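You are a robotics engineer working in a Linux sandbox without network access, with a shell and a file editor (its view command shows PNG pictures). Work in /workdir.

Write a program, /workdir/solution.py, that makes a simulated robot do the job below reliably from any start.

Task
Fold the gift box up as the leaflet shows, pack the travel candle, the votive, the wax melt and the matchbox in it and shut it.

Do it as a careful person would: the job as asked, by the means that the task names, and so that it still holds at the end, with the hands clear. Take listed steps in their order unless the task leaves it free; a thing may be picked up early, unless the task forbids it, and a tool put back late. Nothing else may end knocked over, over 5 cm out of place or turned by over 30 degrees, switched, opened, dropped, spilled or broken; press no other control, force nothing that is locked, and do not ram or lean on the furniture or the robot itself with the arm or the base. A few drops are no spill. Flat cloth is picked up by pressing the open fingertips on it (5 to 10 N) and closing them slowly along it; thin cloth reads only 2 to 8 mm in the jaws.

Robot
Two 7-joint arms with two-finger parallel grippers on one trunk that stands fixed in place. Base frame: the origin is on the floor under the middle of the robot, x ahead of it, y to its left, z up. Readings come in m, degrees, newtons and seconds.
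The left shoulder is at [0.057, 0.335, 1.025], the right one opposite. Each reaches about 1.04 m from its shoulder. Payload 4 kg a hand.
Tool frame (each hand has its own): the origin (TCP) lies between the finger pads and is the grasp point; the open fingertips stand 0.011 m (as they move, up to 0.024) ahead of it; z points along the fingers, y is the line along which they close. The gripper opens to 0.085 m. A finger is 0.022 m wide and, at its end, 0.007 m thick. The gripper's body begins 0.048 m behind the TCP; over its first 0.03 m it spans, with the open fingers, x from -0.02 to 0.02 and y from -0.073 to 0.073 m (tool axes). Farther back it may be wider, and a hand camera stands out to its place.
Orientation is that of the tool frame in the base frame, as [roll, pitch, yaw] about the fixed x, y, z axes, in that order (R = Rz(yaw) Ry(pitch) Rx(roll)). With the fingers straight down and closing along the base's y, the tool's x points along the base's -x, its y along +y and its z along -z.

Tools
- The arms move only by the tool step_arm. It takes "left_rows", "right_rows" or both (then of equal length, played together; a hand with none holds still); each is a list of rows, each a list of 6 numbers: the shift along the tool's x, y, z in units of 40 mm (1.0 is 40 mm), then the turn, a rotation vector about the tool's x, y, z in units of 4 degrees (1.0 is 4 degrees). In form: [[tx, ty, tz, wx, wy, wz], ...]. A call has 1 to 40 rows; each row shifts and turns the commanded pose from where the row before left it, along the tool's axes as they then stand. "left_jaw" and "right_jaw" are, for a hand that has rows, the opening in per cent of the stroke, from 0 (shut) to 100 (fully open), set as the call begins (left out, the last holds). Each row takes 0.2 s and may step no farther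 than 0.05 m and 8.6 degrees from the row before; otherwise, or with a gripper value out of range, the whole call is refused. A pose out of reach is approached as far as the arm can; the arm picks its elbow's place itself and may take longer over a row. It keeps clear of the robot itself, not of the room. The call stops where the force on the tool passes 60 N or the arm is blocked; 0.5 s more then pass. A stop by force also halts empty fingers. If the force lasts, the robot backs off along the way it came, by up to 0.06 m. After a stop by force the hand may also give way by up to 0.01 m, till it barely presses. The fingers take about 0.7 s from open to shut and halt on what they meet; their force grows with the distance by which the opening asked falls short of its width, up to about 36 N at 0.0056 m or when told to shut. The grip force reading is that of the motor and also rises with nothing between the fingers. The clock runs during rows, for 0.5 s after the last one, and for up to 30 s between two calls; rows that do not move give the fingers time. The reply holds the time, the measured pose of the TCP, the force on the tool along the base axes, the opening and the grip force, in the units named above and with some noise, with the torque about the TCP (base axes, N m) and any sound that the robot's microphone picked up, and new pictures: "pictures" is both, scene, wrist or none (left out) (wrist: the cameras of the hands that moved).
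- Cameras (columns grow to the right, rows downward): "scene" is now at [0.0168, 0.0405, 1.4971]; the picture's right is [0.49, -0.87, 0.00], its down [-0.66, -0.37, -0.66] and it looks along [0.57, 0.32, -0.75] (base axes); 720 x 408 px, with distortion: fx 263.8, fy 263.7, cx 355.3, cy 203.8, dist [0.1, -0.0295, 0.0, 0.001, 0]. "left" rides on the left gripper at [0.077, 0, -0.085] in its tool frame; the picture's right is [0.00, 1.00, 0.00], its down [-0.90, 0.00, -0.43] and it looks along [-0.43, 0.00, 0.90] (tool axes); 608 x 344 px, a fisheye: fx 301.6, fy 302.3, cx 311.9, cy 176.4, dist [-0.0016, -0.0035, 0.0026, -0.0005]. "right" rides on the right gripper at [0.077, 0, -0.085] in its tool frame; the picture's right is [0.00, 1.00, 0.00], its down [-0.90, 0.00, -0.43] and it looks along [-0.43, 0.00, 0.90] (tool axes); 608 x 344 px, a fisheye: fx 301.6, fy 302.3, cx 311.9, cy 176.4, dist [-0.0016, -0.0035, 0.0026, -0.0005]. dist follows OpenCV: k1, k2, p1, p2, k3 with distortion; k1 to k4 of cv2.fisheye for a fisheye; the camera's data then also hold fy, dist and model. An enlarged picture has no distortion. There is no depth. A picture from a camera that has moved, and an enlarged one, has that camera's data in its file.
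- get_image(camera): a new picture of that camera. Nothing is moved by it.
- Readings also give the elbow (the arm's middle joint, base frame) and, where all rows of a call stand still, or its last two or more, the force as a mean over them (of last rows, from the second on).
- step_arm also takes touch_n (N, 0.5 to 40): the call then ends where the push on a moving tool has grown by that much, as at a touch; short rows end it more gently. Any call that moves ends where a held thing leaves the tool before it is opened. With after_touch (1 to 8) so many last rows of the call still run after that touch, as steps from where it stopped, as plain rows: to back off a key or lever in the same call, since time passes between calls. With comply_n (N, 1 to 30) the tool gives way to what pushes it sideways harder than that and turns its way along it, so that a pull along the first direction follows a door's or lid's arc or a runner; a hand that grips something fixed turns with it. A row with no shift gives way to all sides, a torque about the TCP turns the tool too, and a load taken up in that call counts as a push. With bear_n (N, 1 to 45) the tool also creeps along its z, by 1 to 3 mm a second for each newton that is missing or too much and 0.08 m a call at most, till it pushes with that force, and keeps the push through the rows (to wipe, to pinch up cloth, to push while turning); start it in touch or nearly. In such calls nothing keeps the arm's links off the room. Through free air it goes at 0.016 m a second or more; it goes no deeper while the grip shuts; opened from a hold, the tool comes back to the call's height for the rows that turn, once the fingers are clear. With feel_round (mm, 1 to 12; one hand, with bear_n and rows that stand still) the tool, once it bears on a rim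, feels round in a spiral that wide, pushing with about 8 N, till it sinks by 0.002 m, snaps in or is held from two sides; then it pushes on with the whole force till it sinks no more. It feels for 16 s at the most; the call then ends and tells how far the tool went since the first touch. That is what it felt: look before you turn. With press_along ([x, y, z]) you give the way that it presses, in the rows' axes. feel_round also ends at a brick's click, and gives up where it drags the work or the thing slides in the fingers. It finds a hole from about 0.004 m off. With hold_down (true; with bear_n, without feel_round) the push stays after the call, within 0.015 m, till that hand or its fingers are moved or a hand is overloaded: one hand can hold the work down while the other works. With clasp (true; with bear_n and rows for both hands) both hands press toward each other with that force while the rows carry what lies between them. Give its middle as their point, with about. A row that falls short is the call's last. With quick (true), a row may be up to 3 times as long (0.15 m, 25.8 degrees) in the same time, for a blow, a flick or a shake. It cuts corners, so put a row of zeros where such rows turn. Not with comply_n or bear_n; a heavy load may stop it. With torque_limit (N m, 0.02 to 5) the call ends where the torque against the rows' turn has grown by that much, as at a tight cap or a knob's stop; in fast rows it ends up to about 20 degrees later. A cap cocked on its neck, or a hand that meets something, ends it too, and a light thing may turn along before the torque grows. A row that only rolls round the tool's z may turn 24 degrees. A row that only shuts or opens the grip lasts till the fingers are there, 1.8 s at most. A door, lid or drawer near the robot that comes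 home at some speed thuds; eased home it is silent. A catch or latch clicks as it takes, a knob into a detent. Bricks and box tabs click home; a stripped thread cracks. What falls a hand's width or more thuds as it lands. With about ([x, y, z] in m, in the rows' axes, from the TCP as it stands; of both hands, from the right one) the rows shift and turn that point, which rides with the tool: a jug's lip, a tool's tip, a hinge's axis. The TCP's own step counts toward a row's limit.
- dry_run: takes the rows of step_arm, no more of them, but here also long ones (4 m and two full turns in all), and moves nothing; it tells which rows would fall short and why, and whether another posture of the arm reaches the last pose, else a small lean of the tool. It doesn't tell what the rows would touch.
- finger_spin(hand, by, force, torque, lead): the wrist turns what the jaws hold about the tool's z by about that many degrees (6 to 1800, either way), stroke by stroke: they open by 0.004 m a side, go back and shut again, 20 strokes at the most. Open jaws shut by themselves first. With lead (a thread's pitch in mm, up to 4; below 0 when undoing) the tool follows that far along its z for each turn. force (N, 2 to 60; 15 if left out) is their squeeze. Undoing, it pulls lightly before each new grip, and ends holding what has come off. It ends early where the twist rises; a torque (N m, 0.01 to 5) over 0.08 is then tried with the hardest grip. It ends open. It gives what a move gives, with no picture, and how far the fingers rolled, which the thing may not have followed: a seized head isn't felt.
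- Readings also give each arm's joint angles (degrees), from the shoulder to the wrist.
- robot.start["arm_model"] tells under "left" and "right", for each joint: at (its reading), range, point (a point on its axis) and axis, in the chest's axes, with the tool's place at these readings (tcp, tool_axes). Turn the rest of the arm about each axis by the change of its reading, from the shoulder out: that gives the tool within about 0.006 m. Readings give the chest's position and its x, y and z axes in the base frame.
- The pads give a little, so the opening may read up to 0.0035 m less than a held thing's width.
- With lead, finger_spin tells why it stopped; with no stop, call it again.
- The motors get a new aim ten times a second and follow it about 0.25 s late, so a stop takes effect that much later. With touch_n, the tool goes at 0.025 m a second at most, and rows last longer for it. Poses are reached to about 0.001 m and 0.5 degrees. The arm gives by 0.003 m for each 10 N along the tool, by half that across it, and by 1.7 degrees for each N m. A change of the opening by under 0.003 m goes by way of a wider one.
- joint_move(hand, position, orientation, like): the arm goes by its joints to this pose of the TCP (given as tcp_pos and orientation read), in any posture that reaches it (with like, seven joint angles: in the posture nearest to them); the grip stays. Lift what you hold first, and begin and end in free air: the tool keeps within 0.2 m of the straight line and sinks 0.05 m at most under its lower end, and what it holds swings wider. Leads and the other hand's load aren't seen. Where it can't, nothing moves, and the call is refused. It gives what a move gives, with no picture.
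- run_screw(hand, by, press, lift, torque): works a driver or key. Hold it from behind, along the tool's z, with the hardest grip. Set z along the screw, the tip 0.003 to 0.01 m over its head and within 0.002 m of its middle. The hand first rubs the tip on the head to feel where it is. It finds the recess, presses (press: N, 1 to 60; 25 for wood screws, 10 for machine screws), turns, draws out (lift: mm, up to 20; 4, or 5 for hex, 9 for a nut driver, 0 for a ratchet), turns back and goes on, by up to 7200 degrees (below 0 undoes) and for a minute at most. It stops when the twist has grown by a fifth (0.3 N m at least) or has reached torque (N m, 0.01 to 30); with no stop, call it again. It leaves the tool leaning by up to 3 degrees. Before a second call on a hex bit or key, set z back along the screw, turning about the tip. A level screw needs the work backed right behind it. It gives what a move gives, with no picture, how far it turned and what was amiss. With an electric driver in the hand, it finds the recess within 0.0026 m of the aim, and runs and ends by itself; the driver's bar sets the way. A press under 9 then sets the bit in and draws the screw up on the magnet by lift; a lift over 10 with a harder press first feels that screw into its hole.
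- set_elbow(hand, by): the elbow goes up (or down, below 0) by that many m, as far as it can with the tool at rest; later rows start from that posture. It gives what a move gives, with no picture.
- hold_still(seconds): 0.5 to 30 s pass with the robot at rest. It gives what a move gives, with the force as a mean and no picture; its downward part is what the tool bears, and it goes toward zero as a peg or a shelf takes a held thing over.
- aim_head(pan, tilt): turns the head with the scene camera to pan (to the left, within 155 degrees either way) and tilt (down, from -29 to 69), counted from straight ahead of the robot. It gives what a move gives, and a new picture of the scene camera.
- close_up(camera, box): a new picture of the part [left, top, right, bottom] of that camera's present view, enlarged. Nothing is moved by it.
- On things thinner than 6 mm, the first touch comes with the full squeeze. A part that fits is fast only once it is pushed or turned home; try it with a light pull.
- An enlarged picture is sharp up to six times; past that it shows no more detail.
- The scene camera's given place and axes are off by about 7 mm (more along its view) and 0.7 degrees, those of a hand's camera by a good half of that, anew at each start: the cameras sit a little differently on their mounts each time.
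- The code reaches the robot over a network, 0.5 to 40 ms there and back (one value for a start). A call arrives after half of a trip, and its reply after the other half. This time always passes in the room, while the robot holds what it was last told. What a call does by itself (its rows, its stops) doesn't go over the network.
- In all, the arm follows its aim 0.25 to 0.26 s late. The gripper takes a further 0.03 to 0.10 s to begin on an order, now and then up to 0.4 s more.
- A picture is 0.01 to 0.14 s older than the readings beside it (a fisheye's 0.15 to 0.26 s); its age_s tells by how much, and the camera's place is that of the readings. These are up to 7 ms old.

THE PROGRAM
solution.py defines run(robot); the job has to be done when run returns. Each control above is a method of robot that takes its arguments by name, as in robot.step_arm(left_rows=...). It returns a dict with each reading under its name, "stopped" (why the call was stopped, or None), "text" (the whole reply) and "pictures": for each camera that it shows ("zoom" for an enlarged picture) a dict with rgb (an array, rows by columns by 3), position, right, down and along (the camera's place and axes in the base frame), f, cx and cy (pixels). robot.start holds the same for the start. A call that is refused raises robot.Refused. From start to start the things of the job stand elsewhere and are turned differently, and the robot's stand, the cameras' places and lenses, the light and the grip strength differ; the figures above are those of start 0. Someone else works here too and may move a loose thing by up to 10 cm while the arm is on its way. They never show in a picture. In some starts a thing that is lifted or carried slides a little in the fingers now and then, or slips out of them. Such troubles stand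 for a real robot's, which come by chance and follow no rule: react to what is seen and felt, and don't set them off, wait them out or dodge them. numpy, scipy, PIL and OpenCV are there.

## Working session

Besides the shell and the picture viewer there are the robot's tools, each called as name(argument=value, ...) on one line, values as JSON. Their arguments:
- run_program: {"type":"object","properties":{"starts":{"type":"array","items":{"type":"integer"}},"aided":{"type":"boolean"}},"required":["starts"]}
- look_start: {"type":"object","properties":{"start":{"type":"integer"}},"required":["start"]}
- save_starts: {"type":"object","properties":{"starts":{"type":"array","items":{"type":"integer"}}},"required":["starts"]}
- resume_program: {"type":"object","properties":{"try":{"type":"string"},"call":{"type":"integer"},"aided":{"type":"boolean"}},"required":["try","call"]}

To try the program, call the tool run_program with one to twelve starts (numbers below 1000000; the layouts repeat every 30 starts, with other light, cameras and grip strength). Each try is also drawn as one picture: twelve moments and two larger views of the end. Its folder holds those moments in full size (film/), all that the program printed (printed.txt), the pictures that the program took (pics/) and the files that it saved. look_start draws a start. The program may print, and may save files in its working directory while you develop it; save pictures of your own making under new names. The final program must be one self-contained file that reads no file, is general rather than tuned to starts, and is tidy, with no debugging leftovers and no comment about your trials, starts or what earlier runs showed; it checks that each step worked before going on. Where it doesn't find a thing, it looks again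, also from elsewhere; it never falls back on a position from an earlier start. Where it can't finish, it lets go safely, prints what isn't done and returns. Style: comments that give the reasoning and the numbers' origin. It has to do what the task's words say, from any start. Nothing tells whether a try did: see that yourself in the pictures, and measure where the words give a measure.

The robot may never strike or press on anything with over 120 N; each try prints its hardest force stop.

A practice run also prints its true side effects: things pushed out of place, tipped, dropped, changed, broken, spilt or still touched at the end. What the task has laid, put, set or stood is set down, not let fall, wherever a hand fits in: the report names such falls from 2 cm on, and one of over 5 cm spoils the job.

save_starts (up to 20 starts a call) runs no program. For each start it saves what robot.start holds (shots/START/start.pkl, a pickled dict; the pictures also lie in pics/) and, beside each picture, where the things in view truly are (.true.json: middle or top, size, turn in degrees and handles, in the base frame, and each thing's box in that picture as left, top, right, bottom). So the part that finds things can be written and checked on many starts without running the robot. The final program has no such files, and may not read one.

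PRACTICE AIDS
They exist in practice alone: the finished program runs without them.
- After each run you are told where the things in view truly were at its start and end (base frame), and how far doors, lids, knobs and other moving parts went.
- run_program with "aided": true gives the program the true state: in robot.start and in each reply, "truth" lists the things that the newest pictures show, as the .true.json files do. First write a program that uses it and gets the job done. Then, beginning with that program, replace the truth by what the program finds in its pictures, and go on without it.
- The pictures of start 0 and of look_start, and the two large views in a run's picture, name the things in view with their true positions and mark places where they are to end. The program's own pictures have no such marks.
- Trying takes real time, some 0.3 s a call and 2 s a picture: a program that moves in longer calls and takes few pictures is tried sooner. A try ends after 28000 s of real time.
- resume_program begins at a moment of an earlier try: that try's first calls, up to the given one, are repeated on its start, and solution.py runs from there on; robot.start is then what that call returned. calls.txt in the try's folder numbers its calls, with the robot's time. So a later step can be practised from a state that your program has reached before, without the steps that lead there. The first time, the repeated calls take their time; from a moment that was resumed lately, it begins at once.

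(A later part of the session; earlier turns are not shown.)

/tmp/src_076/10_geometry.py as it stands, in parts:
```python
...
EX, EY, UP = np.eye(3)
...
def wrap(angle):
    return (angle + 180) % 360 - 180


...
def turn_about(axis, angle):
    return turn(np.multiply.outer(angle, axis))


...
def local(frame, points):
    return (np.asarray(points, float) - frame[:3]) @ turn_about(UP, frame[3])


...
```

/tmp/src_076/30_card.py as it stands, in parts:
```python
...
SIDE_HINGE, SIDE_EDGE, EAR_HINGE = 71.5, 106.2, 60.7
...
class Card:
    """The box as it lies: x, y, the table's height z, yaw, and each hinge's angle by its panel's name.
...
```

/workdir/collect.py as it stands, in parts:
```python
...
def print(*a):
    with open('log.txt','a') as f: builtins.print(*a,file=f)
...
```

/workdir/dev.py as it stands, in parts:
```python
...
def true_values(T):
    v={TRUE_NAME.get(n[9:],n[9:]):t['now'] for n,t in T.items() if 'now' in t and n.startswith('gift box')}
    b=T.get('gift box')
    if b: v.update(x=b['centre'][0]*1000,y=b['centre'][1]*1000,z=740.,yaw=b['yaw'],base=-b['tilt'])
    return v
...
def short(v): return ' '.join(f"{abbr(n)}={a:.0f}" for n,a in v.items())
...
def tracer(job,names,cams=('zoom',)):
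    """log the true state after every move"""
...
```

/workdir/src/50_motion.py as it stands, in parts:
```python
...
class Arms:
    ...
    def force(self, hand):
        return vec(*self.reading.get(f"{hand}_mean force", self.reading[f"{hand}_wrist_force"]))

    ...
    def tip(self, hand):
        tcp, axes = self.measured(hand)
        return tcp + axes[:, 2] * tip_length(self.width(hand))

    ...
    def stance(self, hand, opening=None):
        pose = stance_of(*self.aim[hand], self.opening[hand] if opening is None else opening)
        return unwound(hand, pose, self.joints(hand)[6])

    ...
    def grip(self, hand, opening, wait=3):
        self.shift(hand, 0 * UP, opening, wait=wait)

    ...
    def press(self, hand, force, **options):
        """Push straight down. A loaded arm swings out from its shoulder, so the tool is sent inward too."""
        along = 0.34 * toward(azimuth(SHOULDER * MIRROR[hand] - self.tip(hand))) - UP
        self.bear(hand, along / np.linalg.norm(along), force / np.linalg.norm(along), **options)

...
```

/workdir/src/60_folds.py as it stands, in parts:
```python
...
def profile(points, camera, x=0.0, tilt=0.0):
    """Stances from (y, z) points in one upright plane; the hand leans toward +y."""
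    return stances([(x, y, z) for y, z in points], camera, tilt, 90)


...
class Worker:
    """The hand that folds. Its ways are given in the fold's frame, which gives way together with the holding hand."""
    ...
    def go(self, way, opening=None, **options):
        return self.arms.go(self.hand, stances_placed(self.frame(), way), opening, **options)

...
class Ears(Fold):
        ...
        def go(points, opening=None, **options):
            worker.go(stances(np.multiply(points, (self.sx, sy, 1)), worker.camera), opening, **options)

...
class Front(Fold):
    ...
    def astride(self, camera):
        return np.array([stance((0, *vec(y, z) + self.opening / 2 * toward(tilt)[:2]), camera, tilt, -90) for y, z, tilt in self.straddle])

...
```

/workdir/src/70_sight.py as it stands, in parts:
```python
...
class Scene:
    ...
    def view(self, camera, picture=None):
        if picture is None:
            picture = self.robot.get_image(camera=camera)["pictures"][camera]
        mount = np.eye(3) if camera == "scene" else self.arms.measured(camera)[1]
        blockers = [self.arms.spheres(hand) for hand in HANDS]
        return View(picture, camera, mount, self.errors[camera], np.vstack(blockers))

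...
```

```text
truly, parts that move: gift box right back ear turns from 90 (shut) to 0 (open) degrees: 0 at the start, -78.9 to 172 on the way, 90.5 at the end; gift box right side turns from 90 (shut) to 0 (open) degrees: 0 at the start, 0 to 161.8 on the way, 89.1 at the end; gift box right lid wing turns from 90 (shut) to 0 (open) degrees: 0 at the start, 0 to 172 on the way, 91.8 at the end; gift box left front ear turns from 90 (shut) to 0 (open) degrees: 0 at the start, -78.9 to 172 on the way, 89.4 at the end; gift box left side turns from 90 (shut) to 0 (open) degrees: 0 at the start, 0 to 161.8 on the way, 89.1 at the end; gift box right front ear turns from 90 (shut) to 0 (open) degrees: 0 at the start, -78.9 to 172 on the way, 89.4 at the end; gift box left back ear turns from 90 (shut) to 0 (open) degrees: 0 at the start, -78.8 to 172 on the way, 90.8 at the end; gift box back wall turns from 90 (shut) to 0 (open) degrees: -0 at the start, -0.3 to 90.8 on the way, 86 at the end

start 168: the program ran to its end; ended at 854 s after 528 calls; force stops 0; side effects: none; picture: runs/079_start168/film.png
truly, at the start (base frame, m): gift box middle [0.624, 0.099, 0.741], turned -28.0 degrees; travel candle middle [0.6, 0.36, 0.753], turned -156.0 degrees; gift box inside top [0.625, 0.1, 0.743], turned -28.0 degrees; votive middle [0.789, 0.029, 0.754], turned -91.0 degrees; wax melt middle [0.49, 0.232, 0.749], turned -79.0 degrees; matchbox middle [0.89, 0.102, 0.748], turned 21.0 degrees; gift box left lid wing middle [0.63, 0.278, 0.741], turned to 0.0 degrees (shut 90.0, open 0.0); gift box left back ear middle [0.584, 0.212, 0.741], turned to 0.0 degrees (shut 90.0, open 0.0); gift box inner wall middle [0.566, -0.01, 0.741], turned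 to 0.0 degrees (shut 90.0, open 0.0); gift box wall top middle [0.576, 0.008, 0.741], turned to 0.0 degrees (shut 90.0, open 0.0); gift box left front ear middle [0.507, 0.068, 0.741], turned to 0.0 degrees (shut 90.0, open 0.0); gift box front wall middle [0.585, 0.027, 0.741], turned to -0.0 degrees (shut 90.0, open 0.0); gift box lid flap middle [0.733, 0.302, 0.741], turned to 0.0 degrees (shut 90.0, open 0.0); gift box lid middle [0.699, 0.238, 0.741], turned to -0.0 degrees (shut 90.0, open 0.0); gift box left side middle [0.546, 0.141, 0.741], turned to 0.0 degrees (shut 90.0, open 0.0); leaflet middle [0.836, 0.443, 0.873], turned -50.0 degrees
truly, at the end (base frame, m): gift box middle [0.555, 0.231, 0.741], turned -166.0 degrees; gift box inside top [0.555, 0.23, 0.743], turned -166.0 degrees; gift box wall top middle [0.54, 0.29, 0.777], turned to 90.6 degrees (shut 90.0, open 0.0); gift box lid middle [0.556, 0.225, 0.775], turned to 94.5 degrees (shut 90.0, open 0.0); gift box front wall middle [0.539, 0.294, 0.759], turned to 89.1 degrees (shut 90.0, open 0.0); gift box lid flap middle [0.542, 0.283, 0.76], turned to 84.6 degrees (shut 90.0, open 0.0); gift box left front ear middle [0.589, 0.302, 0.759], turned to 89.4 degrees (shut 90.0, open 0.0); gift box inner wall middle [0.541, 0.287, 0.759], turned to 88.2 degrees (shut 90.0, open 0.0); gift box left lid wing middle [0.62, 0.242, 0.762], turned to 93.0 degrees (shut 90.0, open 0.0); gift box right lid wing middle [0.491, 0.211, 0.762], turned to 91.7 degrees (shut 90.0, open 0.0); gift box left side middle [0.624, 0.248, 0.759], turned to 89.1 degrees (shut 90.0, open 0.0); gift box right side middle [0.485, 0.214, 0.759], turned to 89.1 degrees (shut 90.0, open 0.0); gift box back wall middle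 [0.57, 0.168, 0.759], turned to 87.0 degrees (shut 90.0, open 0.0); gift box left back ear middle [0.619, 0.185, 0.759], turned to 90.1 degrees (shut 90.0, open 0.0); leaflet middle [0.836, 0.443, 0.873], turned -50.0 degrees
truly, parts that move: gift box left lid wing turns from 90 (shut) to 0 (open) degrees: 0 at the start, 0 to 172 on the way, 93 at the end; gift box left back ear turns from 90 (shut) to 0 (open) degrees: 0 at the start, -78.9 to 172 on the way, 90.1 at the end; gift box inner wall turns from 90 (shut) to 0 (open) degrees: 0 at the start, 0 to 109.3 on the way, 88.2 at the end; gift box wall top turns from 90 (shut) to 0 (open) degrees: 0 at the start, 0 to 93.5 on the way, 90.6 at the end; gift box left front ear turns from 90 (shut) to 0 (open) degrees: 0 at the start, -78.9 to 172 on the way, 89.4 at the end; gift box front wall turns from 90 (shut) to 0 (open) degrees: -0 at the start, -0.2 to 90.9 on the way, 89.1 at the end; gift box lid flap turns from 90 (shut) to 0 (open) degrees: 0 at the start, 0 to 117.4 on the way, 84.6 at the end; gift box lid turns from 90 (shut) to 0 (open) degrees: -0 at the start, -0 to 94.5 on the way, 94.5 at the end

start 173: the program ran to its end; ended at 906 s after 570 calls; force stops 0; side effects: none; picture: runs/079_start173/film.png
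truly, at the start (base frame, m): gift box middle [0.573, 0.002, 0.741], turned -54.0 degrees; travel candle middle [0.457, 0.193, 0.753], turned 63.0 degrees; gift box inside top [0.574, 0.003, 0.743], turned -54.0 degrees; votive middle [0.701, -0.122, 0.754], turned 137.0 degrees; wax melt middle [0.578, 0.262, 0.749], turned -172.0 degrees; matchbox middle [0.839, -0.133, 0.748], turned -150.0 degrees; gift box left lid wing middle [0.655, 0.162, 0.741], turned to 0.0 degrees (shut 90.0, open 0.0); gift box right front ear middle [0.559, -0.118, 0.741], turned to 0.0 degrees (shut 90.0, open 0.0); gift box left back ear middle [0.585, 0.122, 0.741], turned to 0.0 degrees (shut 90.0, open 0.0); gift box inner wall middle [0.474, -0.071, 0.741], turned to -0.0 degrees (shut 90.0, open 0.0); gift box wall top middle [0.49, -0.059, 0.741], turned to -0.0 degrees (shut 90.0, open 0.0); gift box front wall middle [0.507, -0.046, 0.741], turned to -0.0 degrees (shut 90.0, open 0.0); gift box left side middle [0.52, 0.074, 0.741], turned to 0.0 degrees (shut 90.0, open 0.0); gift box right side middle [0.626, -0.07, 0.741], turned to 0.0 degrees (shut 90.0, open 0.0); gift box lid middle [0.7, 0.096, 0.741], turned to -0.0 degrees (shut 90.0, open 0.0); gift box back wall middle [0.639, 0.051, 0.741], turned to -0.0 degrees (shut 90.0, open 0.0)
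truly, at the end (base frame, m): gift box middle [0.523, 0.201, 0.741], turned -165.0 degrees; gift box inside top [0.523, 0.199, 0.743], turned -165.0 degrees; gift box lid middle [0.524, 0.195, 0.776], turned to 93.0 degrees (shut 90.0, open 0.0); gift box wall top middle [0.507, 0.26, 0.777], turned to 87.6 degrees (shut 90.0, open 0.0); gift box lid flap middle [0.509, 0.252, 0.762], turned to 86.4 degrees (shut 90.0, open 0.0); gift box left front ear middle [0.556, 0.273, 0.759], turned to 89.4 degrees (shut 90.0, open 0.0); gift box front wall middle [0.506, 0.263, 0.759], turned to 89.1 degrees (shut 90.0, open 0.0); gift box inner wall middle [0.508, 0.256, 0.76], turned to 91.3 degrees (shut 90.0, open 0.0); gift box right lid wing middle [0.459, 0.18, 0.763], turned to 91.4 degrees (shut 90.0, open 0.0); gift box left lid wing middle [0.588, 0.214, 0.763], turned to 91.9 degrees (shut 90.0, open 0.0); gift box right side middle [0.453, 0.183, 0.759], turned to 88.8 degrees (shut 90.0, open 0.0); gift box left side middle [0.592, 0.219, 0.759], turned to 88.8 degrees (shut 90.0, open 0.0); gift box back wall middle [0.539, 0.138, 0.759], turned to 87.6 degrees (shut 90.0, open 0.0); gift box left back ear middle [0.588, 0.155, 0.759], turned to 89.2 degrees (shut 90.0, open 0.0); leaflet middle [0.873, 0.303, 0.873], turned -47.0 degrees
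truly, parts that move: gift box left lid wing turns from 90 (shut) to 0 (open) degrees: 0 at the start, 0 to 172 on the way, 91.9 at the end; gift box right front ear turns from 90 (shut) to 0 (open) degrees: 0 at the start, -78.9 to 172 on the way, 89.4 at the end; gift box left back ear turns from 90 (shut) to 0 (open) degrees: 0 at the start, -78.9 to 172 on the way, 89.2 at the end; gift box inner wall turns from 90 (shut) to 0 (open) degrees: -0 at the start, -0 to 121.2 on the way, 91.3 at the end; gift box wall top turns from 90 (shut) to 0 (open) degrees: -0 at the start, -0 to 90 on the way, 87.6 at the end; gift box front wall turns from 90 (shut) to 0 (open) degrees: -0 at the start, -0.2 to 90.7 on the way, 89.1 at the end; gift box left side turns from 90 (shut) to 0 (open) degrees: 0 at the start, 0 to 161.8 on the way, 88.8 at the end; gift box right side turns from 90 (shut) to 0 (open) degrees: 0 at the start, 0 to 161.2 on the way, 88.8 at the end

start 178: the program ran to its end; ended at 840 s after 529 calls; force stops 0; side effects: none; picture: runs/079_start178/film.png
truly, at the start (base frame, m): gift box middle [0.418, -0.055, 0.741], turned -82.0 degrees; travel candle middle [0.504, 0.269, 0.753], turned -43.0 degrees; gift box inside top [0.42, -0.055, 0.743], turned -82.0 degrees; votive middle [0.564, -0.24, 0.754], turned 151.0 degrees; wax melt middle [0.457, 0.123, 0.749], turned 44.0 degrees; matchbox middle [0.484, -0.241, 0.748], turned 141.0 degrees; gift box left lid wing middle [0.566, 0.048, 0.741], turned to 0.0 degrees (shut 90.0, open 0.0); gift box left back ear middle [0.485, 0.045, 0.741], turned to 0.0 degrees (shut 90.0, open 0.0); gift box right back ear middle [0.512, -0.131, 0.741], turned to 0.0 degrees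 (shut 90.0, open 0.0); gift box left side middle [0.405, 0.033, 0.741], turned to 0.0 degrees (shut 90.0, open 0.0); gift box right side middle [0.432, -0.143, 0.741], turned to 0.0 degrees (shut 90.0, open 0.0); heart note shelf middle [0.478, -0.443, 0.748], turned 0.0 degrees; gift box lid middle [0.575, -0.032, 0.741], turned to -0.0 degrees (shut 90.0, open 0.0); gift box back wall middle [0.499, -0.043, 0.741], turned to -0.0 degrees (shut 90.0, open 0.0); gift box right lid wing middle [0.589, -0.11, 0.741], turned to 0.0 degrees (shut 90.0, open 0.0); gift box lid flap middle [0.646, -0.021, 0.741], turned to 0.0 degrees (shut 90.0, open 0.0)
truly, at the end (base frame, m): gift box middle [0.475, -0.05, 0.741], turned -12.0 degrees; gift box inside top [0.475, -0.048, 0.743], turned -12.0 degrees; gift box wall top middle [0.462, -0.11, 0.776], turned to 91.6 degrees (shut 90.0, open 0.0); gift box lid middle [0.477, -0.043, 0.775], turned to 95.3 degrees (shut 90.0, open 0.0); gift box right front ear middle [0.511, -0.12, 0.759], turned to 89.4 degrees (shut 90.0, open 0.0); gift box front wall middle [0.461, -0.113, 0.759], turned to 89.1 degrees (shut 90.0, open 0.0); gift box lid flap middle [0.464, -0.101, 0.761], turned to 83.5 degrees (shut 90.0, open 0.0); gift box inner wall middle [0.463, -0.106, 0.759], turned to 87.3 degrees (shut 90.0, open 0.0); gift box right lid wing middle [0.541, -0.059, 0.762], turned to 91.7 degrees (shut 90.0, open 0.0); gift box left lid wing middle [0.411, -0.03, 0.762], turned to 91.2 degrees (shut 90.0, open 0.0); gift box right side middle [0.545, -0.065, 0.759], turned to 89.2 degrees (shut 90.0, open 0.0); gift box left side middle [0.405, -0.035, 0.759], turned to 89.2 degrees (shut 90.0, open 0.0); gift box back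 wall middle [0.489, 0.014, 0.759], turned to 85.8 degrees (shut 90.0, open 0.0); gift box right back ear middle [0.538, -0.001, 0.759], turned to 89.1 degrees (shut 90.0, open 0.0); leaflet middle [0.787, -0.117, 0.873], turned -103.0 degrees; heart note shelf middle [0.478, -0.443, 0.748], turned 0.0 degrees
truly, parts that move: gift box left lid wing turns from 90 (shut) to 0 (open) degrees: 0 at the start, 0 to 172 on the way, 91.2 at the end; gift box left back ear turns from 90 (shut) to 0 (open) degrees: 0 at the start, -78.9 to 172 on the way, 90.9 at the end; gift box right back ear turns from 90 (shut) to 0 (open) degrees: 0 at the start, -78.9 to 172 on the way, 89.1 at the end; gift box left side turns from 90 (shut) to 0 (open) degrees: 0 at the start, 0 to 161.9 on the way, 89.2 at the end; gift box right side turns from 90 (shut) to 0 (open) degrees: 0 at the start, 0 to 161.8 on the way, 89.2 at the end; gift box lid turns from 90 (shut) to 0 (open) degrees: -0 at the start, -0.3 to 95.3 on the way, 95.3 at the end; gift box back wall turns from 90 (shut) to 0 (open) degrees: -0 at the start, -0.2 to 90.9 on the way, 85.8 at the end; gift box right lid wing turns from 90 (shut) to 0 (open) degrees: 0 at the start, 0 to 172 on the way, 91.7 at the end
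```

```bash
cd /workdir; ls runs/079_start152 runs/079_start152/film; ls runs/079_start152/pics | tail -30; sed -n 195,320p runs/079_start152/calls.txt | cut -c1-220
```

```text
runs/079_start152:
calls.txt
film
film.png
pics
printed.txt
solution.py

runs/079_start152/film:
00_0s.png
01_27s.png
02_47s.png
03_79s.png
04_101s.png
05_131s.png
06_165s.png
07_205s.png
08_253s.png
09_334s.png
10_414s.png
11_495s.png
308_left.json
308_left.png
309_right.json
309_right.png
310_zoom.json
310_zoom.png
315_right.json
315_right.png
329_left.json
329_left.png
330_right.json
330_right.png
331_zoom.json
331_zoom.png
335_left.json
335_left.png
336_right.json
336_right.png
337_zoom.json
337_zoom.png
342_right.json
342_right.png
343_zoom.json
343_zoom.png
356_left.json
356_left.png
357_right.json
357_right.png
358_zoom.json
358_zoom.png
195 313.5 s step_arm
196 315.4 s step_arm
197 316.9 s step_arm
198 318.2 s step_arm
199 319.1 s step_arm
200 319.1 s get_image
201 319.2 s get_image
202 319.3 s close_up
203 329.9 s step_arm
204 331.6 s set_elbow
205 332.4 s set_elbow
206 333.5 s set_elbow
207 333.6 s get_image
208 333.7 s get_image
209 333.8 s close_up
210 334.8 s step_arm
211 335.7 s step_arm
212 337.8 s step_arm
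213 339.8 s step_arm
214 339.8 s get_image
215 341.3 s step_arm
216 342.9 s step_arm
217 344.7 s step_arm
218 346.6 s step_arm
219 350.0 s step_arm
220 350.9 s step_arm
221 352.2 s step_arm
222 358.8 s step_arm
223 361.7 s step_arm
224 365.2 s step_arm
225 370.8 s step_arm
226 372.2 s step_arm
227 373.9 s step_arm
228 375.2 s step_arm
229 376.5 s step_arm
230 377.7 s step_arm
231 379.6 s step_arm
232 381.2 s step_arm
233 382.7 s step_arm
234 384.1 s step_arm
235 384.8 s step_arm
236 384.8 s get_image
237 384.9 s get_image
238 385.0 s close_up
239 389.1 s step_arm
240 390.4 s set_elbow
241 391.5 s set_elbow
242 391.6 s get_image
243 391.7 s get_image
244 391.8 s close_up
245 392.9 s step_arm
246 393.8 s step_arm
247 395.7 s step_arm
248 397.7 s step_arm
249 397.7 s get_image
250 398.8 s step_arm
251 402.1 s step_arm
252 407.6 s step_arm
253 409.2 s step_arm
254 410.1 s step_arm
255 411.4 s step_arm
256 412.2 s step_arm
257 413.8 s step_arm
258 415.8 s step_arm
259 417.5 s step_arm
260 419.4 s step_arm
261 420.7 s step_arm
262 421.4 s step_arm
263 421.5 s get_image
264 421.6 s get_image
265 421.7 s close_up
266 426.1 s step_arm
267 427.4 s set_elbow
268 427.4 s get_image
269 427.5 s get_image
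270 427.6 s close_up
271 428.6 s step_arm
272 429.5 s step_arm
273 431.7 s step_arm
274 433.6 s step_arm
275 433.7 s get_image
276 434.7 s step_arm
277 438.1 s step_arm
278 443.6 s step_arm
279 445.4 s step_arm
280 446.6 s step_arm
281 448.0 s step_arm
282 449.1 s step_arm
283 451.1 s step_arm
284 452.6 s step_arm
285 454.3 s step_arm
286 455.6 s step_arm
287 456.4 s step_arm
288 456.4 s get_image
289 456.5 s get_image
290 456.6 s close_up
291 461.0 s step_arm
292 461.8 s set_elbow
293 461.9 s get_image
294 462.0 s get_image
295 462.1 s close_up
296 463.1 s step_arm
297 464.0 s step_arm
298 466.3 s step_arm
299 468.2 s step_arm
300 468.2 s get_image
301 468.4 s close_up
302 469.8 s step_arm
303 473.2 s step_arm
304 478.8 s step_arm
305 481.0 s step_arm
306 482.8 s step_arm
307 484.5 s step_arm
308 486.4 s step_arm
309 488.2 s step_arm
310 489.5 s step_arm
311 490.9 s step_arm
312 491.6 s step_arm
313 491.6 s get_image
314 491.8 s get_image
315 491.9 s close_up
316 493.9 s step_arm
317 495.0 s step_arm
```

View /workdir/runs/079_start152/film.png

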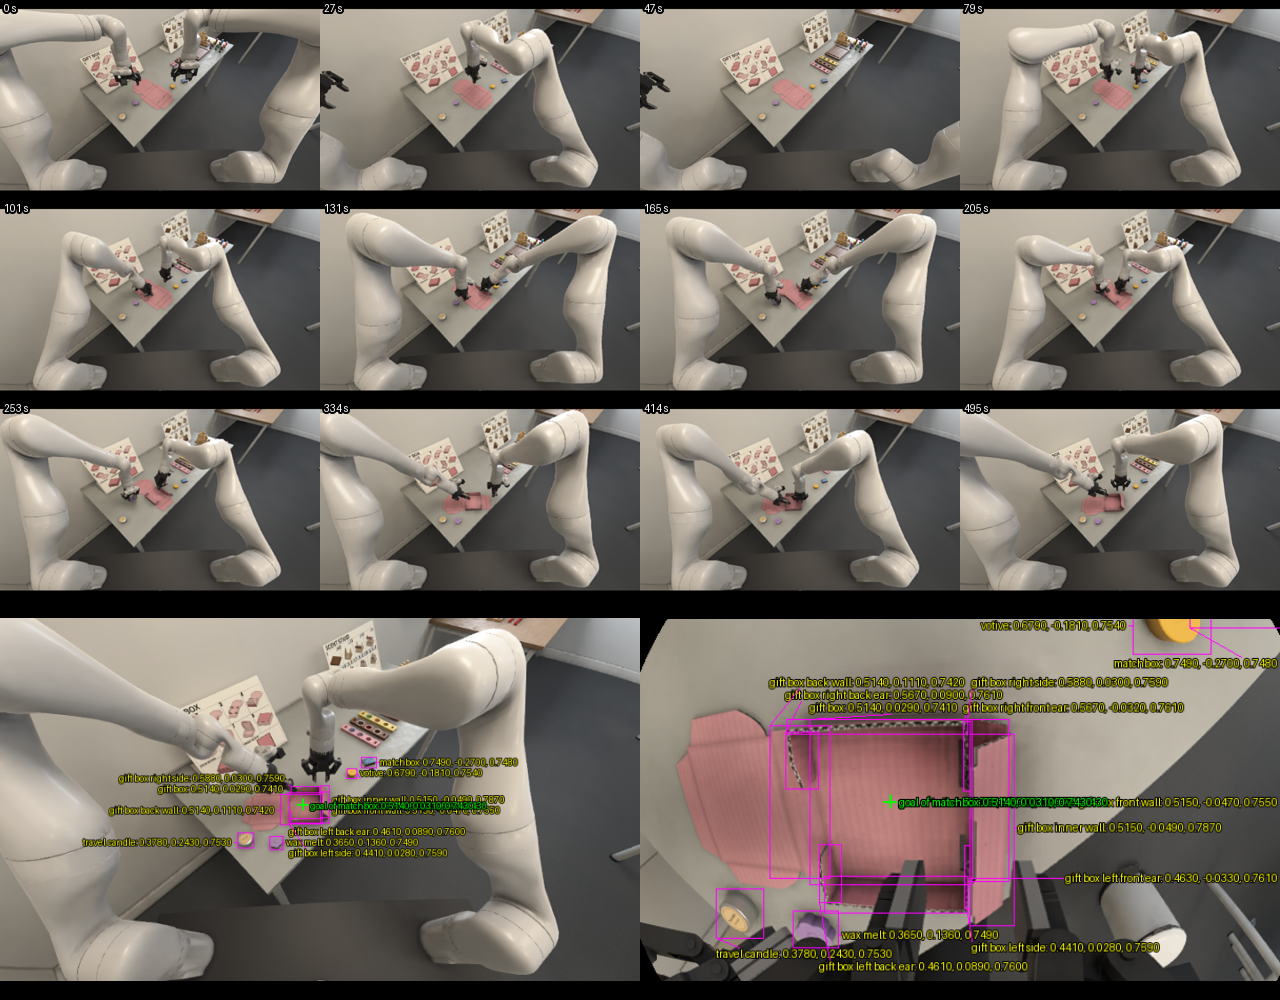

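```bash
cd /workdir; cat B; cat dev.py; sed -n 1,62p src/70_sight.py; python3 -c "
import json
for n in ('207_left','208_right','214_right'):
    import glob
print(sorted(glob.glob('runs/079_start152/pics/2[3-6]*.json')))"
```

```text
#!/usr/bin/env python3
"""B [until=N] [from=RUN:STEP] [exp=file] -> builds solution.py for development"""
import sys,glob,base64
o=dict(a.split('=') for a in sys.argv[1:])
s=''.join(open(f).read().rstrip('\n')+'\n\n\n' for f in sorted(glob.glob('/workdir/src/*.py'))).rstrip('\n')+'\n'
if 'final' not in o:
    s+=open('/workdir/dev.py').read()
    if 'until' in o: s+=f"UNTIL={o['until']}\n"
    if 'exp' in o: s+=open('/workdir/'+o['exp']).read()
    if 'from' in o:
        r,k=o['from'].split(':'); f=glob.glob(f'/workdir/runs/{r}*/ck_{int(k):02d}_*.bin')[0]; n=int(o.get("call",f.split("_")[-1][:-4]))
        s+=f"RESUME=({int(k)},{n},{base64.b64encode(open(f,'rb').read())!r})\n"; print(f.split('/')[-2],'call',n)
open('/workdir/solution.py','w').write(s); compile(s,'s','exec')


import builtins, pickle, time, traceback, zlib, base64, os
np.set_printoptions(suppress=True, precision=1, linewidth=200)
def log(*a):
    with open('log.txt','a') as f: builtins.print(f'[{ROBOT.n} {ROBOT.time:.0f}s]' if ROBOT else '',*a,file=f)
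ROBOT=None
TRUE_NAME={'front wall':'front','wall top':'top','inner wall':'inner','back wall':'back','lid flap':'flap','left lid wing':'left wing','right lid wing':'right wing'}
TRUTH={}
def note(r):
    tr=r.get('truth') or []
    if isinstance(tr,dict): tr=tr.get('things',tr)
    fresh={t['name']:t for t in tr}; TRUTH.update(fresh); return fresh
def true_values(T):
    v={TRUE_NAME.get(n[9:],n[9:]):t['now'] for n,t in T.items() if 'now' in t and n.startswith('gift box')}
    b=T.get('gift box')
    if b: v.update(x=b['centre'][0]*1000,y=b['centre'][1]*1000,z=740.,yaw=b['yaw'],base=-b['tilt'])
    return v
def abbr(n): return n if ' ' not in n else ''.join(w[0] for w in n.split()).upper()
def short(v): return ' '.join(f"{abbr(n)}={a:.0f}" for n,a in v.items())
def versus(card):
    t=true_values(TRUTH); out=[]
    if 'x' in t: out.append(f"at {card.frame()[[0,1,3]].round()} err {local(card.frame(),(t['x'],t['y'],740))[:2]} {wrap(t['yaw']-card['yaw']):.1f}")
    else: out.append(f"at {card.frame()}")
    out+=[f"{abbr(n)}={card[n]:.0f}"+(f"/{t[n]:.0f}" if n in t and abs(t[n]-card[n])>2.5 else '') for n in PANELS if abs(card[n])>2 or abs(t.get(n,0))>2]
    return ' '.join(out)
VIEWS=[]; CALLS=[]
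def spy(robot):
    class R:
        def __getattr__(s,n):
            f=getattr(robot,n)
            if not callable(f) or n=='Refused': return f
            def call(**k):
                r=f(**k); s.n+=1; s.fresh=note(r) or s.fresh; s.time=r.get('time',s.time)
                for l in r['text'].split('\n'):
                    if l.startswith('heard') or 'out of reach' in l and n!='set_elbow': log('   ',l[:150])
                if 'left_tcp_pos' in r: CALLS.append((s.n,[f'{f.name}:{f.lineno}' for f in traceback.extract_stack() if f.name not in('call','g','move','go','shift')][-2:],{q:r[q] for q in r if q.endswith(('tcp_pos','orientation','force','width'))}))
                if n in('set_elbow','joint_move'): log('    '+n,k['hand'])
                for h in HANDS:
                    if f'{h}_joint angles' in r and (r[f'{h}_joint angles'][5]<0)!=s.flip[h]: s.flip[h]^=True; log('    FLIP',h,r[f'{h}_joint angles'],[f.name for f in traceback.extract_stack()][-6:-1])
                if r.get('stopped') and 'changed' not in r['stopped']: log('    STOP',r['stopped'][:150])
                return r
            return call
    r=R(); r.n=0; r.flip=dict.fromkeys(HANDS,False); r.fresh=note(robot.start); r.time=robot.start['time']; return r
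_view=Scene.view
def view(self,camera,picture=None):
    v=_view(self,camera,picture); P=dict(v.picture); P['rgb']=cv2.imencode('.png',np.asarray(P['rgb']))[1]
    VIEWS.append(dict(n=self.robot.n,cam=camera,pic=P,mount=v.mount,error=v.error.copy(),bulk=np.vstack([self.arms.spheres(h) for h in HANDS]),truth=dict(TRUTH),fresh=list(self.robot.fresh),card=self.card and dict(self.card.values)))
    return v
Scene.view=view
def hook(cls,name,after):
    f=getattr(cls,name)
    def g(self,*a,**k):
        t=time.process_time(); r=f(self,*a,**k); after(self,r,time.process_time()-t,*a,**k); return r
    setattr(cls,name,g)
def things_text(sc):
    return ' '.join(f"{abbr(n)}{(vec(*TRUTH[n]['centre'])*1000-t.foot)[:2] if n in TRUTH else t.foot[:2]}" for n,t in sc.things.items())
hook(Scene,'look',lambda s,r,t,cams,changed=None:log(f"  look{len(cams)}{' preview' if len(cams)==3 and not changed and r>.7 else ''} {r:.2f}",versus(s.card)))
hook(Scene,'survey',lambda s,r,t:log(f"  survey {t:.1f}s",versus(s.card),things_text(s)))
hook(Scene,'calibrate',lambda s,r,t,h:log(f"  calib {r} {t:.1f}s",versus(s.card)))
hook(Stager,'working_place',lambda s,r,t,f:log(f"  stageplan {t:.1f}s goal",r,[round(s.margin(r,x)) for x in f]))
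hook(Handler,'pick',lambda s,r,t,name,hand,*a,**k:log(f"  pick {name} {hand}",r and (r[0].foot,name in TRUTH and (vec(*TRUTH[name]['centre'])*1000-r[0].foot)[:2],r[1][3:]),round(s.arms.width(hand),1)))
hook(Handler,'lower',lambda s,r,t,hand,thing,grasp,foot,turned:log(f"  set_down {thing.name} {foot} high {r:.1f}"))
hook(Handler,'sag',lambda s,r,t,hand,thing:r>5 and log(f"  sag {r:.1f}"))
hook(Handler,'find_again',lambda s,r,t,name,hand:log(f"  find_again {name}",things_text(s.scene)))
hook(Job,'take_hold',lambda s,r,t,fold,c:log(f"  hold {t:.1f}s worker {r.hand} cam {r.camera} margin {LAST[0]:.0f} holder",local(r.frame(),s.arms.tip(other(r.hand))),s.arms.stance(other(r.hand))[3:],s.arms.force(other(r.hand))))
LAST=[0]
hook(Shut,'take_seat',lambda s,r,t,w:log("  seat",local(w.origin,w.anchor),'moved',local(w.origin,w.stand[:3]),'true' ,'gift box' in TRUTH and local(Card(true_values(TRUTH)).frame(),w.anchor)))
def _lies(s,r,t,hand,thing):
    d=VIEWS[-1]; seen=find_thing(View({**d['pic'],'rgb':cv2.imdecode(d['pic']['rgb'],1)},d['cam'],d['mount'],d['error'].copy(),d['bulk']),thing.name,s.scene.ground,thing.foot,130,1.0)
    log('  lies',r,seen and (seen.foot-thing.foot)[:2],thing.name in TRUTH and (vec(*TRUTH[thing.name]['centre'])*1000-thing.foot)[:2])
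hook(Handler,'lies_at',_lies)
hook(Fold,'plan',lambda s,r,t,*a:LAST.__setitem__(0,r[0]))
def state(job):
    sc=job.scene; w=sc.wide; g=dict(sc.ground.__dict__); g.pop('view'); grid=g.pop('grid')
    return zlib.compress(pickle.dumps(dict(errors=sc.errors,card=sc.card.values,folds=[f.task for f in job.folds],calibrated=sc.calibrated,opening=job.arms.opening,ground=g,reading={k:v for k,v in job.arms.reading.items() if k not in ("pictures","truth")},
        things={n:(t.foot,t.heading) for n,t in sc.things.items()},packed={n:(t.foot,t.heading) for n,t in sc.packed.items()},
        wide={**w.picture,'rgb':cv2.imencode('.jpg',np.asarray(w.picture['rgb']))[1]})))
def restore(job,blob):
    d=pickle.loads(zlib.decompress(blob)); sc=job.scene
    sc.errors=d['errors']; sc.card=Card(d['card']); sc.errors={k:v[:6] for k,v in sc.errors.items()}; sc.calibrated=d.get('calibrated',[]); by={f.task:f for f in job.folds}; job.folds=[by[t] for t in d.get('folds',by)]; job.arms.opening=d['opening']; job.arms.resync(*HANDS)
    sc.things={n:Thing(n,*v) for n,v in d['things'].items()}; sc.packed={n:Thing(n,*v) for n,v in d['packed'].items()}
    sc.wide=View({**d['wide'],'rgb':cv2.imdecode(d['wide']['rgb'],1)},'scene',np.eye(3),sc.errors['scene'],np.zeros((0,4)))
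    g=sc.ground=TableMap.__new__(TableMap); g.__dict__.update(d['ground']); g.view=sc.wide; g.grid=plane_grid(vec(500,-100,g.level),900,5.)
    job.stager=Stager(sc,job.handler)
RESUME=None; UNTIL=99; EXPERIMENT=None
def run(robot):
    global ROBOT
    robot=ROBOT=spy(robot); job=Job(robot); first=0; steps=job.steps()
    if RESUME: first,robot.n,blob=RESUME; restore(job,base64.b64decode(blob))
    try:
        if EXPERIMENT: EXPERIMENT(job)
        else:
          for k,step in list(enumerate(steps))[first:UNTIL]:
            log('STEP',k,step.__name__,job.left_to_do()[0]); job.attempt(step)
            open(f'ck_{k+1:02d}_{robot.n}.bin','wb').write(state(job))
          log('ALL DONE')
    except Exception as e:
        log('FAILED',repr(e)[:150],' < '.join(f'{f.name}:{f.lineno}' for f in traceback.extract_tb(e.__traceback__)[::-1] if f.name!='g'))
        if job.scene.ground and job.scene.ground.points is not None: open(f'ck_99_{robot.n}.bin','wb').write(state(job))
    pickle.dump(VIEWS,open('views.pkl','wb')); pickle.dump(CALLS,open('calls.pkl','wb'))
    if not EXPERIMENT: job.withdraw()
def tracer(job,names,cams=('zoom',)):
    """log the true state after every move"""
    sc,arms=job.scene,job.arms
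    def trace(tag=''):
        seen={}
        for c in cams:
            sc.close_up(placed(sc.card.frame(),(0,30,30)),170) if c=='zoom' else sc.view(c)
            seen.update(ROBOT.fresh)
        t=true_values(TRUTH); f=true_values(seen); F=vec(t['x'],t['y'],740,t['yaw']); R=turn_about(UP,F[3])
        log(tag,' '.join(f"{h[0].upper()}{local(F,arms.tip(h))}F{(arms.force(h)@R).round()}" for h in HANDS if arms.tip(h)[2]<900),f"w{arms.width('left'):.1f},{arms.width('right'):.1f} g{max(arms.reading[h+'_gripper_force'] for h in HANDS if arms.width(h)>=max(map(arms.width,HANDS))):.0f}",
            ' '.join(f"{abbr(n)}={t[n]:.0f}"+'?'*(n not in f) for n in names if n in t),'box',local(sc.card.frame(),F[:3])[:2],round(wrap(F[3]-sc.card['yaw']),1))
    return trace
def traced(job,cls,names,cams=('zoom',),meth='work'):
    trace=tracer(job,names,cams); w=getattr(cls,meth); m=Arms.move
    def work(self,*a,**k):
        def move(s,*a,**k):
            r=m(s,*a,**k); fr=[f for f in traceback.extract_stack() if f.name not in('move','go','shift','g','bear','touch','grip','lift')][-1]; trace(f'{fr.name}:{fr.lineno}'); return r
        Arms.move=move
        try: return w(self,*a,**k)
        finally: Arms.move=m
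    setattr(cls,meth,work)
# ---------------------------------------------------------------------------------------------
# Keeping track of the table, the box and the things
# ---------------------------------------------------------------------------------------------

USUAL_TABLE = 740.0  # only the first guess at its height; pictures and a touch correct it
TALLEST = 320.0  # until the table is mapped, the hands stay this high over it
# Stances that take the arms out of the scene camera's sight, tried in turn.
OUT_OF_SIGHT = [{"left": (360, 600), "right": (150, -730)}, {"left": (150, 730), "right": (360, -600)}]


class Scene:
    """What the robot knows of the room, and the looking that keeps it up to date."""

    def __init__(self, robot, arms):
        self.robot, self.arms = robot, arms
        self.errors = {camera: np.zeros(6) for camera in (*HANDS, "scene")}
        self.card = self.ground = self.wide = None
        self.things, self.packed = {}, {}
        self.calibrated = []

    def view(self, camera, picture=None):
        if picture is None:
            picture = self.robot.get_image(camera=camera)["pictures"][camera]
        mount = np.eye(3) if camera == "scene" else self.arms.measured(camera)[1]
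        blockers = [self.arms.spheres(hand) for hand in HANDS]
        return View(picture, camera, mount, self.errors[camera], np.vstack(blockers))

    def close_up(self, centre, half):
        """The scene camera's view of that many mm to either side of a point."""
        rows, columns = self.wide.labels.shape
        wide = min(self.wide.picture["f"] * half / np.linalg.norm(centre - self.wide.eye()) * 1.15, columns / 2)
        size = vec(wide, min(0.6 * wide, rows / 2))
        middle = self.wide.project(centre).clip(size, vec(columns, rows) - size)
        box = np.r_[middle - size, middle + size].round().astype(int).tolist()
        return self.view("scene", self.robot.close_up(camera="scene", box=box)["pictures"]["zoom"])

    def planner(self, card=None, without=None):
        """A planner that avoids the fixed things, the loose ones but one, and the card if given."""
        things = [thing.points() for name, thing in {**self.things, **self.packed}.items() if name != without]
        return Planner(self.arms, self.card["z"], np.vstack([self.ground.points, *things] + ([card.points()] if card else [])))

    def survey(self):
        """Find the blank, the four things and the room that the table leaves."""
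        pan, tilt = self.arms.reading["head pan, tilt"]
        table, doubt = (self.card["z"], 0.01) if self.card else (USUAL_TABLE, 20)
        planner = self.planner() if self.card else Planner(self.arms, table + TALLEST - 100, np.zeros((1, 3)))
        for parks, aside in zip(OUT_OF_SIGHT * 3, (0, 0, 35, -35, 70, -70)):
            planner.travel({hand: stance((x, y, table + TALLEST), np.sign(y) * 90) for hand, (x, y) in parks.items()})
            if aside:
                self.robot.aim_head(pan=pan + aside, tilt=min(tilt, 50))
            self.wide = self.view("scene")
            self.card = find_blank(self.wide, table, doubt)
            if self.card is None:
                continue
            self.ground = TableMap(self.wide, self.card)
            self.things = {}
            if self.search_things(THINGS):
                self.ground.complete(self.things.values())
                return
        raise Failed("could not find the blank" if self.card is None else
                     "could not find the " + ", ".join(name for name in THINGS if name not in self.things))

['runs/079_start152/pics/235_left.json', 'runs/079_start152/pics/236_right.json', 'runs/079_start152/pics/237_zoom.json', 'runs/079_start152/pics/242_left.json', 'runs/079_start152/pics/244_right.json', 'runs/079_start152/pics/245_zoom.json', 'runs/079_start152/pics/250_right.json']
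```

```bash
cd /workdir; ls runs/078_start122/ck_06* ; cat > exp_front.py <<'E'

def setup(job):
    sc,arms=job.scene,job.arms; hand='right'; holder='left'
    arms.opening={hand:34.,holder:0.}
    sc.errors={k:np.zeros(6) for k in sc.errors}
    sc.wide=sc.view('scene'); t=true_values(TRUTH); log('truth',short(t))
    sc.card=Card({**sc.card.values,**t,'base':0}); sc.things={}
    f=job.folds[0]; here=arms.stance(hand)
    spun=min((0,180),key=lambda s:abs(wrap(here[5]-s-t['yaw'])))
    yaw=wrap(here[5]-spun); a=f.astride(spun)[0]
    frame=np.r_[here[:3]-turn_about(UP,yaw)@a[:3],yaw]
    log('frame',frame,'true in it',local(frame,(t['x'],t['y'],740)),wrap(t['yaw']-yaw),'spun',spun,'here',here,'holder',local(frame,arms.tip(holder)),arms.force(holder))
    w=Worker(sc,hand,frame,(-90,spun)); w.anchor=arms.tip(holder)
    return f,w,spun
def EXPERIMENT(job):
    f,worker,spun=setup(job); arms=job.arms; hand=worker.hand
    tr=tracer(job,['front','top','inner','left front ear','right front ear','left side','right side'],('zoom','right'))
    tr('start')
    for p in f.astride(spun)[1:]:
        worker.go([p],step=5); tr('astride')
    worker.go(profile([(-53, 13)], spun), 28, step=3); tr('a')
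    worker.go(profile([(-52.5, 3)], spun), 28, step=3); tr('b')
    arms.press(hand, 6, wait=3); tr('press')
    worker.go(profile([(-56, 3)], spun), 20, step=3, wait=1); tr('20')
    worker.go(profile([(-EAR_HINGE, 4)], spun), 5, step=2, wait=4); tr('5')
    arms.grip(hand,0,wait=4); tr('0')
E
./B from=078_start122:6 call=224 exp=exp_front.py
```

```text
runs/078_start122/ck_06_201.bin
078_start122 call 224
```

resume_program(try="079_start152", call=224, aided=true)

```text
start 152: the program ran to its end; ended at 389 s after 40 calls; force stops 0; side effects: gift is still touched; gift front is still touched; gift inner is still touched; picture: runs/080_start152/film.png
truly, at the start (base frame, m): gift box middle [0.598, -0.002, 0.741], turned -43.0 degrees; travel candle middle [0.401, 0.251, 0.753], turned -48.0 degrees; gift box inside top [0.599, -0.001, 0.743], turned -43.0 degrees; votive middle [0.68, -0.153, 0.754], turned -150.0 degrees; wax melt middle [0.523, 0.163, 0.749], turned 76.0 degrees; matchbox middle [0.749, -0.27, 0.748], turned -72.0 degrees; gift box left back ear middle [0.589, 0.117, 0.741], turned to 0.0 degrees (shut 90.0, open 0.0); gift box left side middle [0.533, 0.059, 0.741], turned to 0.0 degrees (shut 90.0, open 0.0); gift box left lid wing middle [0.65, 0.169, 0.741], turned to 0.0 degrees (shut 90.0, open 0.0); gift box inner wall middle [0.514, -0.092, 0.741], turned to 0.0 degrees (shut 90.0, open 0.0); gift box wall top middle [0.528, -0.077, 0.741], turned to 0.0 degrees (shut 90.0, open 0.0); gift box right front ear middle [0.607, -0.123, 0.741], turned to 0.0 degrees (shut 90.0, open 0.0); gift box front wall middle [0.542, -0.062, 0.741], turned to -0.0 degrees (shut 90.0, open 0.0); gift box left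 front ear middle [0.477, -0.001, 0.741], turned to 0.0 degrees (shut 90.0, open 0.0); gift box back wall middle [0.654, 0.057, 0.741], turned to -0.0 degrees (shut 90.0, open 0.0); gift box lid middle [0.707, 0.113, 0.741], turned to -0.0 degrees (shut 90.0, open 0.0)
truly, at the end (base frame, m): gift box middle [0.526, 0.023, 0.741], turned 0.0 degrees; travel candle middle [0.378, 0.243, 0.753], turned -48.0 degrees; gift box inside top [0.526, 0.025, 0.743], turned 0.0 degrees; votive middle [0.679, -0.181, 0.754], turned -149.0 degrees; wax melt middle [0.365, 0.136, 0.749], turned 76.0 degrees; matchbox middle [0.749, -0.27, 0.748], turned -72.0 degrees; gift box inner wall middle [0.526, -0.035, 0.763], turned to 119.9 degrees (shut 90.0, open 0.0); gift box front wall middle [0.526, -0.041, 0.759], turned to 90.7 degrees (shut 90.0, open 0.0); gift box wall top middle [0.526, -0.037, 0.778], turned to 59.3 degrees (shut 90.0, open 0.0); gift box left back ear middle [0.473, 0.083, 0.76], turned to 91.3 degrees (shut 90.0, open 0.0); gift box back wall middle [0.525, 0.105, 0.741], turned to 0.3 degrees (shut 90.0, open 0.0); gift box right front ear middle [0.577, -0.037, 0.76], turned to 89.9 degrees (shut 90.0, open 0.0); gift box left front ear middle [0.475, -0.038, 0.76], turned to 89.9 degrees (shut 90.0, open 0.0); gift box right back ear middle [0.578, 0.084, 0.76], turned to 91.3 degrees (shut 90.0, open 0.0); gift box left side middle [0.453, 0.023, 0.759], turned to 86.2 degrees (shut 90.0, open 0.0); gift box right side middle [0.598, 0.024, 0.759], turned to 86.2 degrees (shut 90.0, open 0.0)
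truly, parts that move: gift box left back ear turns from 90 (shut) to 0 (open) degrees: 0 at the start, -78.9 to 172 on the way, 91.3 at the end; gift box left side turns from 90 (shut) to 0 (open) degrees: 0 at the start, 0 to 161.5 on the way, 86.2 at the end; gift box left lid wing turns from 90 (shut) to 0 (open) degrees: 0 at the start, 0 to 0 on the way, 0 at the end; gift box inner wall turns from 90 (shut) to 0 (open) degrees: 0 at the start, 0 to 121.4 on the way, 119.9 at the end; gift box wall top turns from 90 (shut) to 0 (open) degrees: 0 at the start, 0 to 62.4 on the way, 59.3 at the end; gift box right front ear turns from 90 (shut) to 0 (open) degrees: 0 at the start, -76.1 to 172 on the way, 89.9 at the end; gift box front wall turns from 90 (shut) to 0 (open) degrees: -0 at the start, -0 to 90.8 on the way, 90.7 at the end; gift box left front ear turns from 90 (shut) to 0 (open) degrees: 0 at the start, -78.8 to 172 on the way, 89.9 at the end
```

```bash
cd /workdir; d=$(ls -d runs/080*); cat $d/log.txt; ls $d/pics
```

```text
[225 365s] truth LBE=91 back=0 RBE=91 LS=85 inner=40 top=32 RS=84 front=48 LFE=88 RFE=88 x=526 y=23 z=740 yaw=0 base=0
[225 365s] frame [527.2  23.4 739.    0.4] true in it [-1.2 -0.4  1. ] -0.4312422970422176 spun 0 here [ 528.2 -112.7  803.8    0.2  -34.7    0.4] holder [-12.7  26.4   7.8] [ 1.5  1.5 27.5]
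[227 365s] start L[-11.7  26.6   6.8]F[ 2.  2. 28.] R[   2.2 -135.7   63.8]F[-0. -0.  0.] w0.1,34.2 g0 front=48 top=32 inner=40 LFE=88 RFE=88 LS=85 RS=84 box [0. 0.] 0.0
[230 370s] astride L[-11.8  26.6   6.8]F[ 1.  2. 27.] R[  1.8 -94.   42.8]F[ 0. -1.  0.] w0.1,34.2 g0 front=48 top=34 inner=41 LFE=88 RFE=88 LS=85 RS=84 box [0. 0.] 0.0
[233 372s] astride L[-11.8  26.6   6.8]F[-0.  1. 27.] R[  1.4 -73.   38.4]F[ 2. -0.  2.] w0.1,34.2 g0 front=65 top=42 inner=49 LFE=88 RFE=88 LS=85 RS=84 box [0. 0.] 0.0
[236 373s] astride L[-11.8  26.6   6.8]F[ 1.  1. 29.] R[  1.2 -58.8  35.3]F[-1. -1.  1.] w0.1,34.2 g0 front=78 top=43 inner=50 LFE=88 RFE=88 LS=85 RS=84 box [0. 0.] 0.0
[239 375s] astride L[-11.8  26.6   6.8]F[ 1.  2. 28.] R[  1.6 -51.7  33. ]F[-1. -4.  2.] w0.1,34.8 g2 front=86 top=42 inner=51 LFE=89 RFE=89 LS=85 RS=84 box [0. 0.] 0.0
[242 376s] astride L[-11.8  26.6   6.8]F[ 1.  0. 27.] R[  1.3 -48.7  25.8]F[-2. -0.  2.] w0.1,34.0 g1 front=89 top=51 inner=59 LFE=90 RFE=92 LS=85 RS=84 box [0. 0.] 0.0
[245 377s] astride L[-11.8  26.6   6.8]F[-0.  1. 27.] R[  1.9 -48.1  18.2]F[-1. -1.  2.] w0.1,34.5 g1 front=90 top=58 inner=69 LFE=92 RFE=93 LS=85 RS=84 box [0. 0.] 0.0
[248 379s] a L[-11.8  26.6   6.8]F[ 1.  1. 28.] R[  2.  -52.7  15.6]F[-2. -3.  5.] w0.1,25.4 g3 front=90 top=60 inner=85 LFE=92 RFE=93 LS=85 RS=84 box [0. 0.] 0.0
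[249 380s]     STOP stopped in row 3 (right hand): the held thing left the tool; the commanded pose is now the measured one
[252 381s] b L[-11.8  26.6   6.8]F[-0.  1. 27.] R[  1.9 -52.6   7.3]F[1. 1. 2.] w0.1,28.6 g2 front=87 top=58 inner=86 LFE=89 RFE=89 LS=85 RS=84 box [0. 0.] 0.0
[255 382s] press L[-11.8  26.5   6.8]F[ 0.  1. 28.] R[  0.4 -52.8   2.7]F[1. 2. 2.] w0.1,28.1 g2 front=87 top=58 inner=87 LFE=89 RFE=89 LS=85 RS=84 box [0. 0.] 0.0
[258 384s] 20 L[-11.8  26.5   6.8]F[ 0.  1. 27.] R[  0.7 -54.9   2.5]F[0. 2. 3.] w0.1,21.5 g7 front=89 top=46 inner=109 LFE=89 RFE=89 LS=85 RS=84 box [0. 0.] 0.0
[261 387s] 5 L[-11.9  26.4   6.8]F[ 0.  1. 27.] R[  0.5 -60.7   2.4]F[-0.  3.  3.] w0.1,9.2 g17 front=91 top=58 inner=121 LFE=90 RFE=90 LS=86 RS=86 box [0. 0.] 0.0
[264 389s] 0 L[-11.9  26.4   6.8]F[ 1.  1. 27.] R[  0.4 -60.8   2.4]F[-1.  3.  3.] w0.1,9.2 g30 front=91 top=59 inner=120 LFE=90 RFE=90 LS=86 RS=86 box [0. 0.] 0.0
263_scene.json
263_scene.png
264_zoom.json
264_zoom.png
265_right.json
265_right.png
267_zoom.json
267_zoom.png
268_right.json
268_right.png
270_zoom.json
270_zoom.png
271_right.json
271_right.png
273_zoom.json
273_zoom.png
274_right.json
274_right.png
276_zoom.json
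276_zoom.png
277_right.json
277_right.png
279_zoom.json
279_zoom.png
280_right.json
280_right.png
282_zoom.json
282_zoom.png
283_right.json
283_right.png
285_zoom.json
285_zoom.png
286_right.json
286_right.png
289_zoom.json
289_zoom.png
290_right.json
290_right.png
292_zoom.json
292_zoom.png
293_right.json
293_right.png
295_zoom.json
295_zoom.png
296_right.json
296_right.png
299_zoom.json
299_zoom.png
300_right.json
300_right.png
302_zoom.json
302_zoom.png
303_right.json
303_right.png
```

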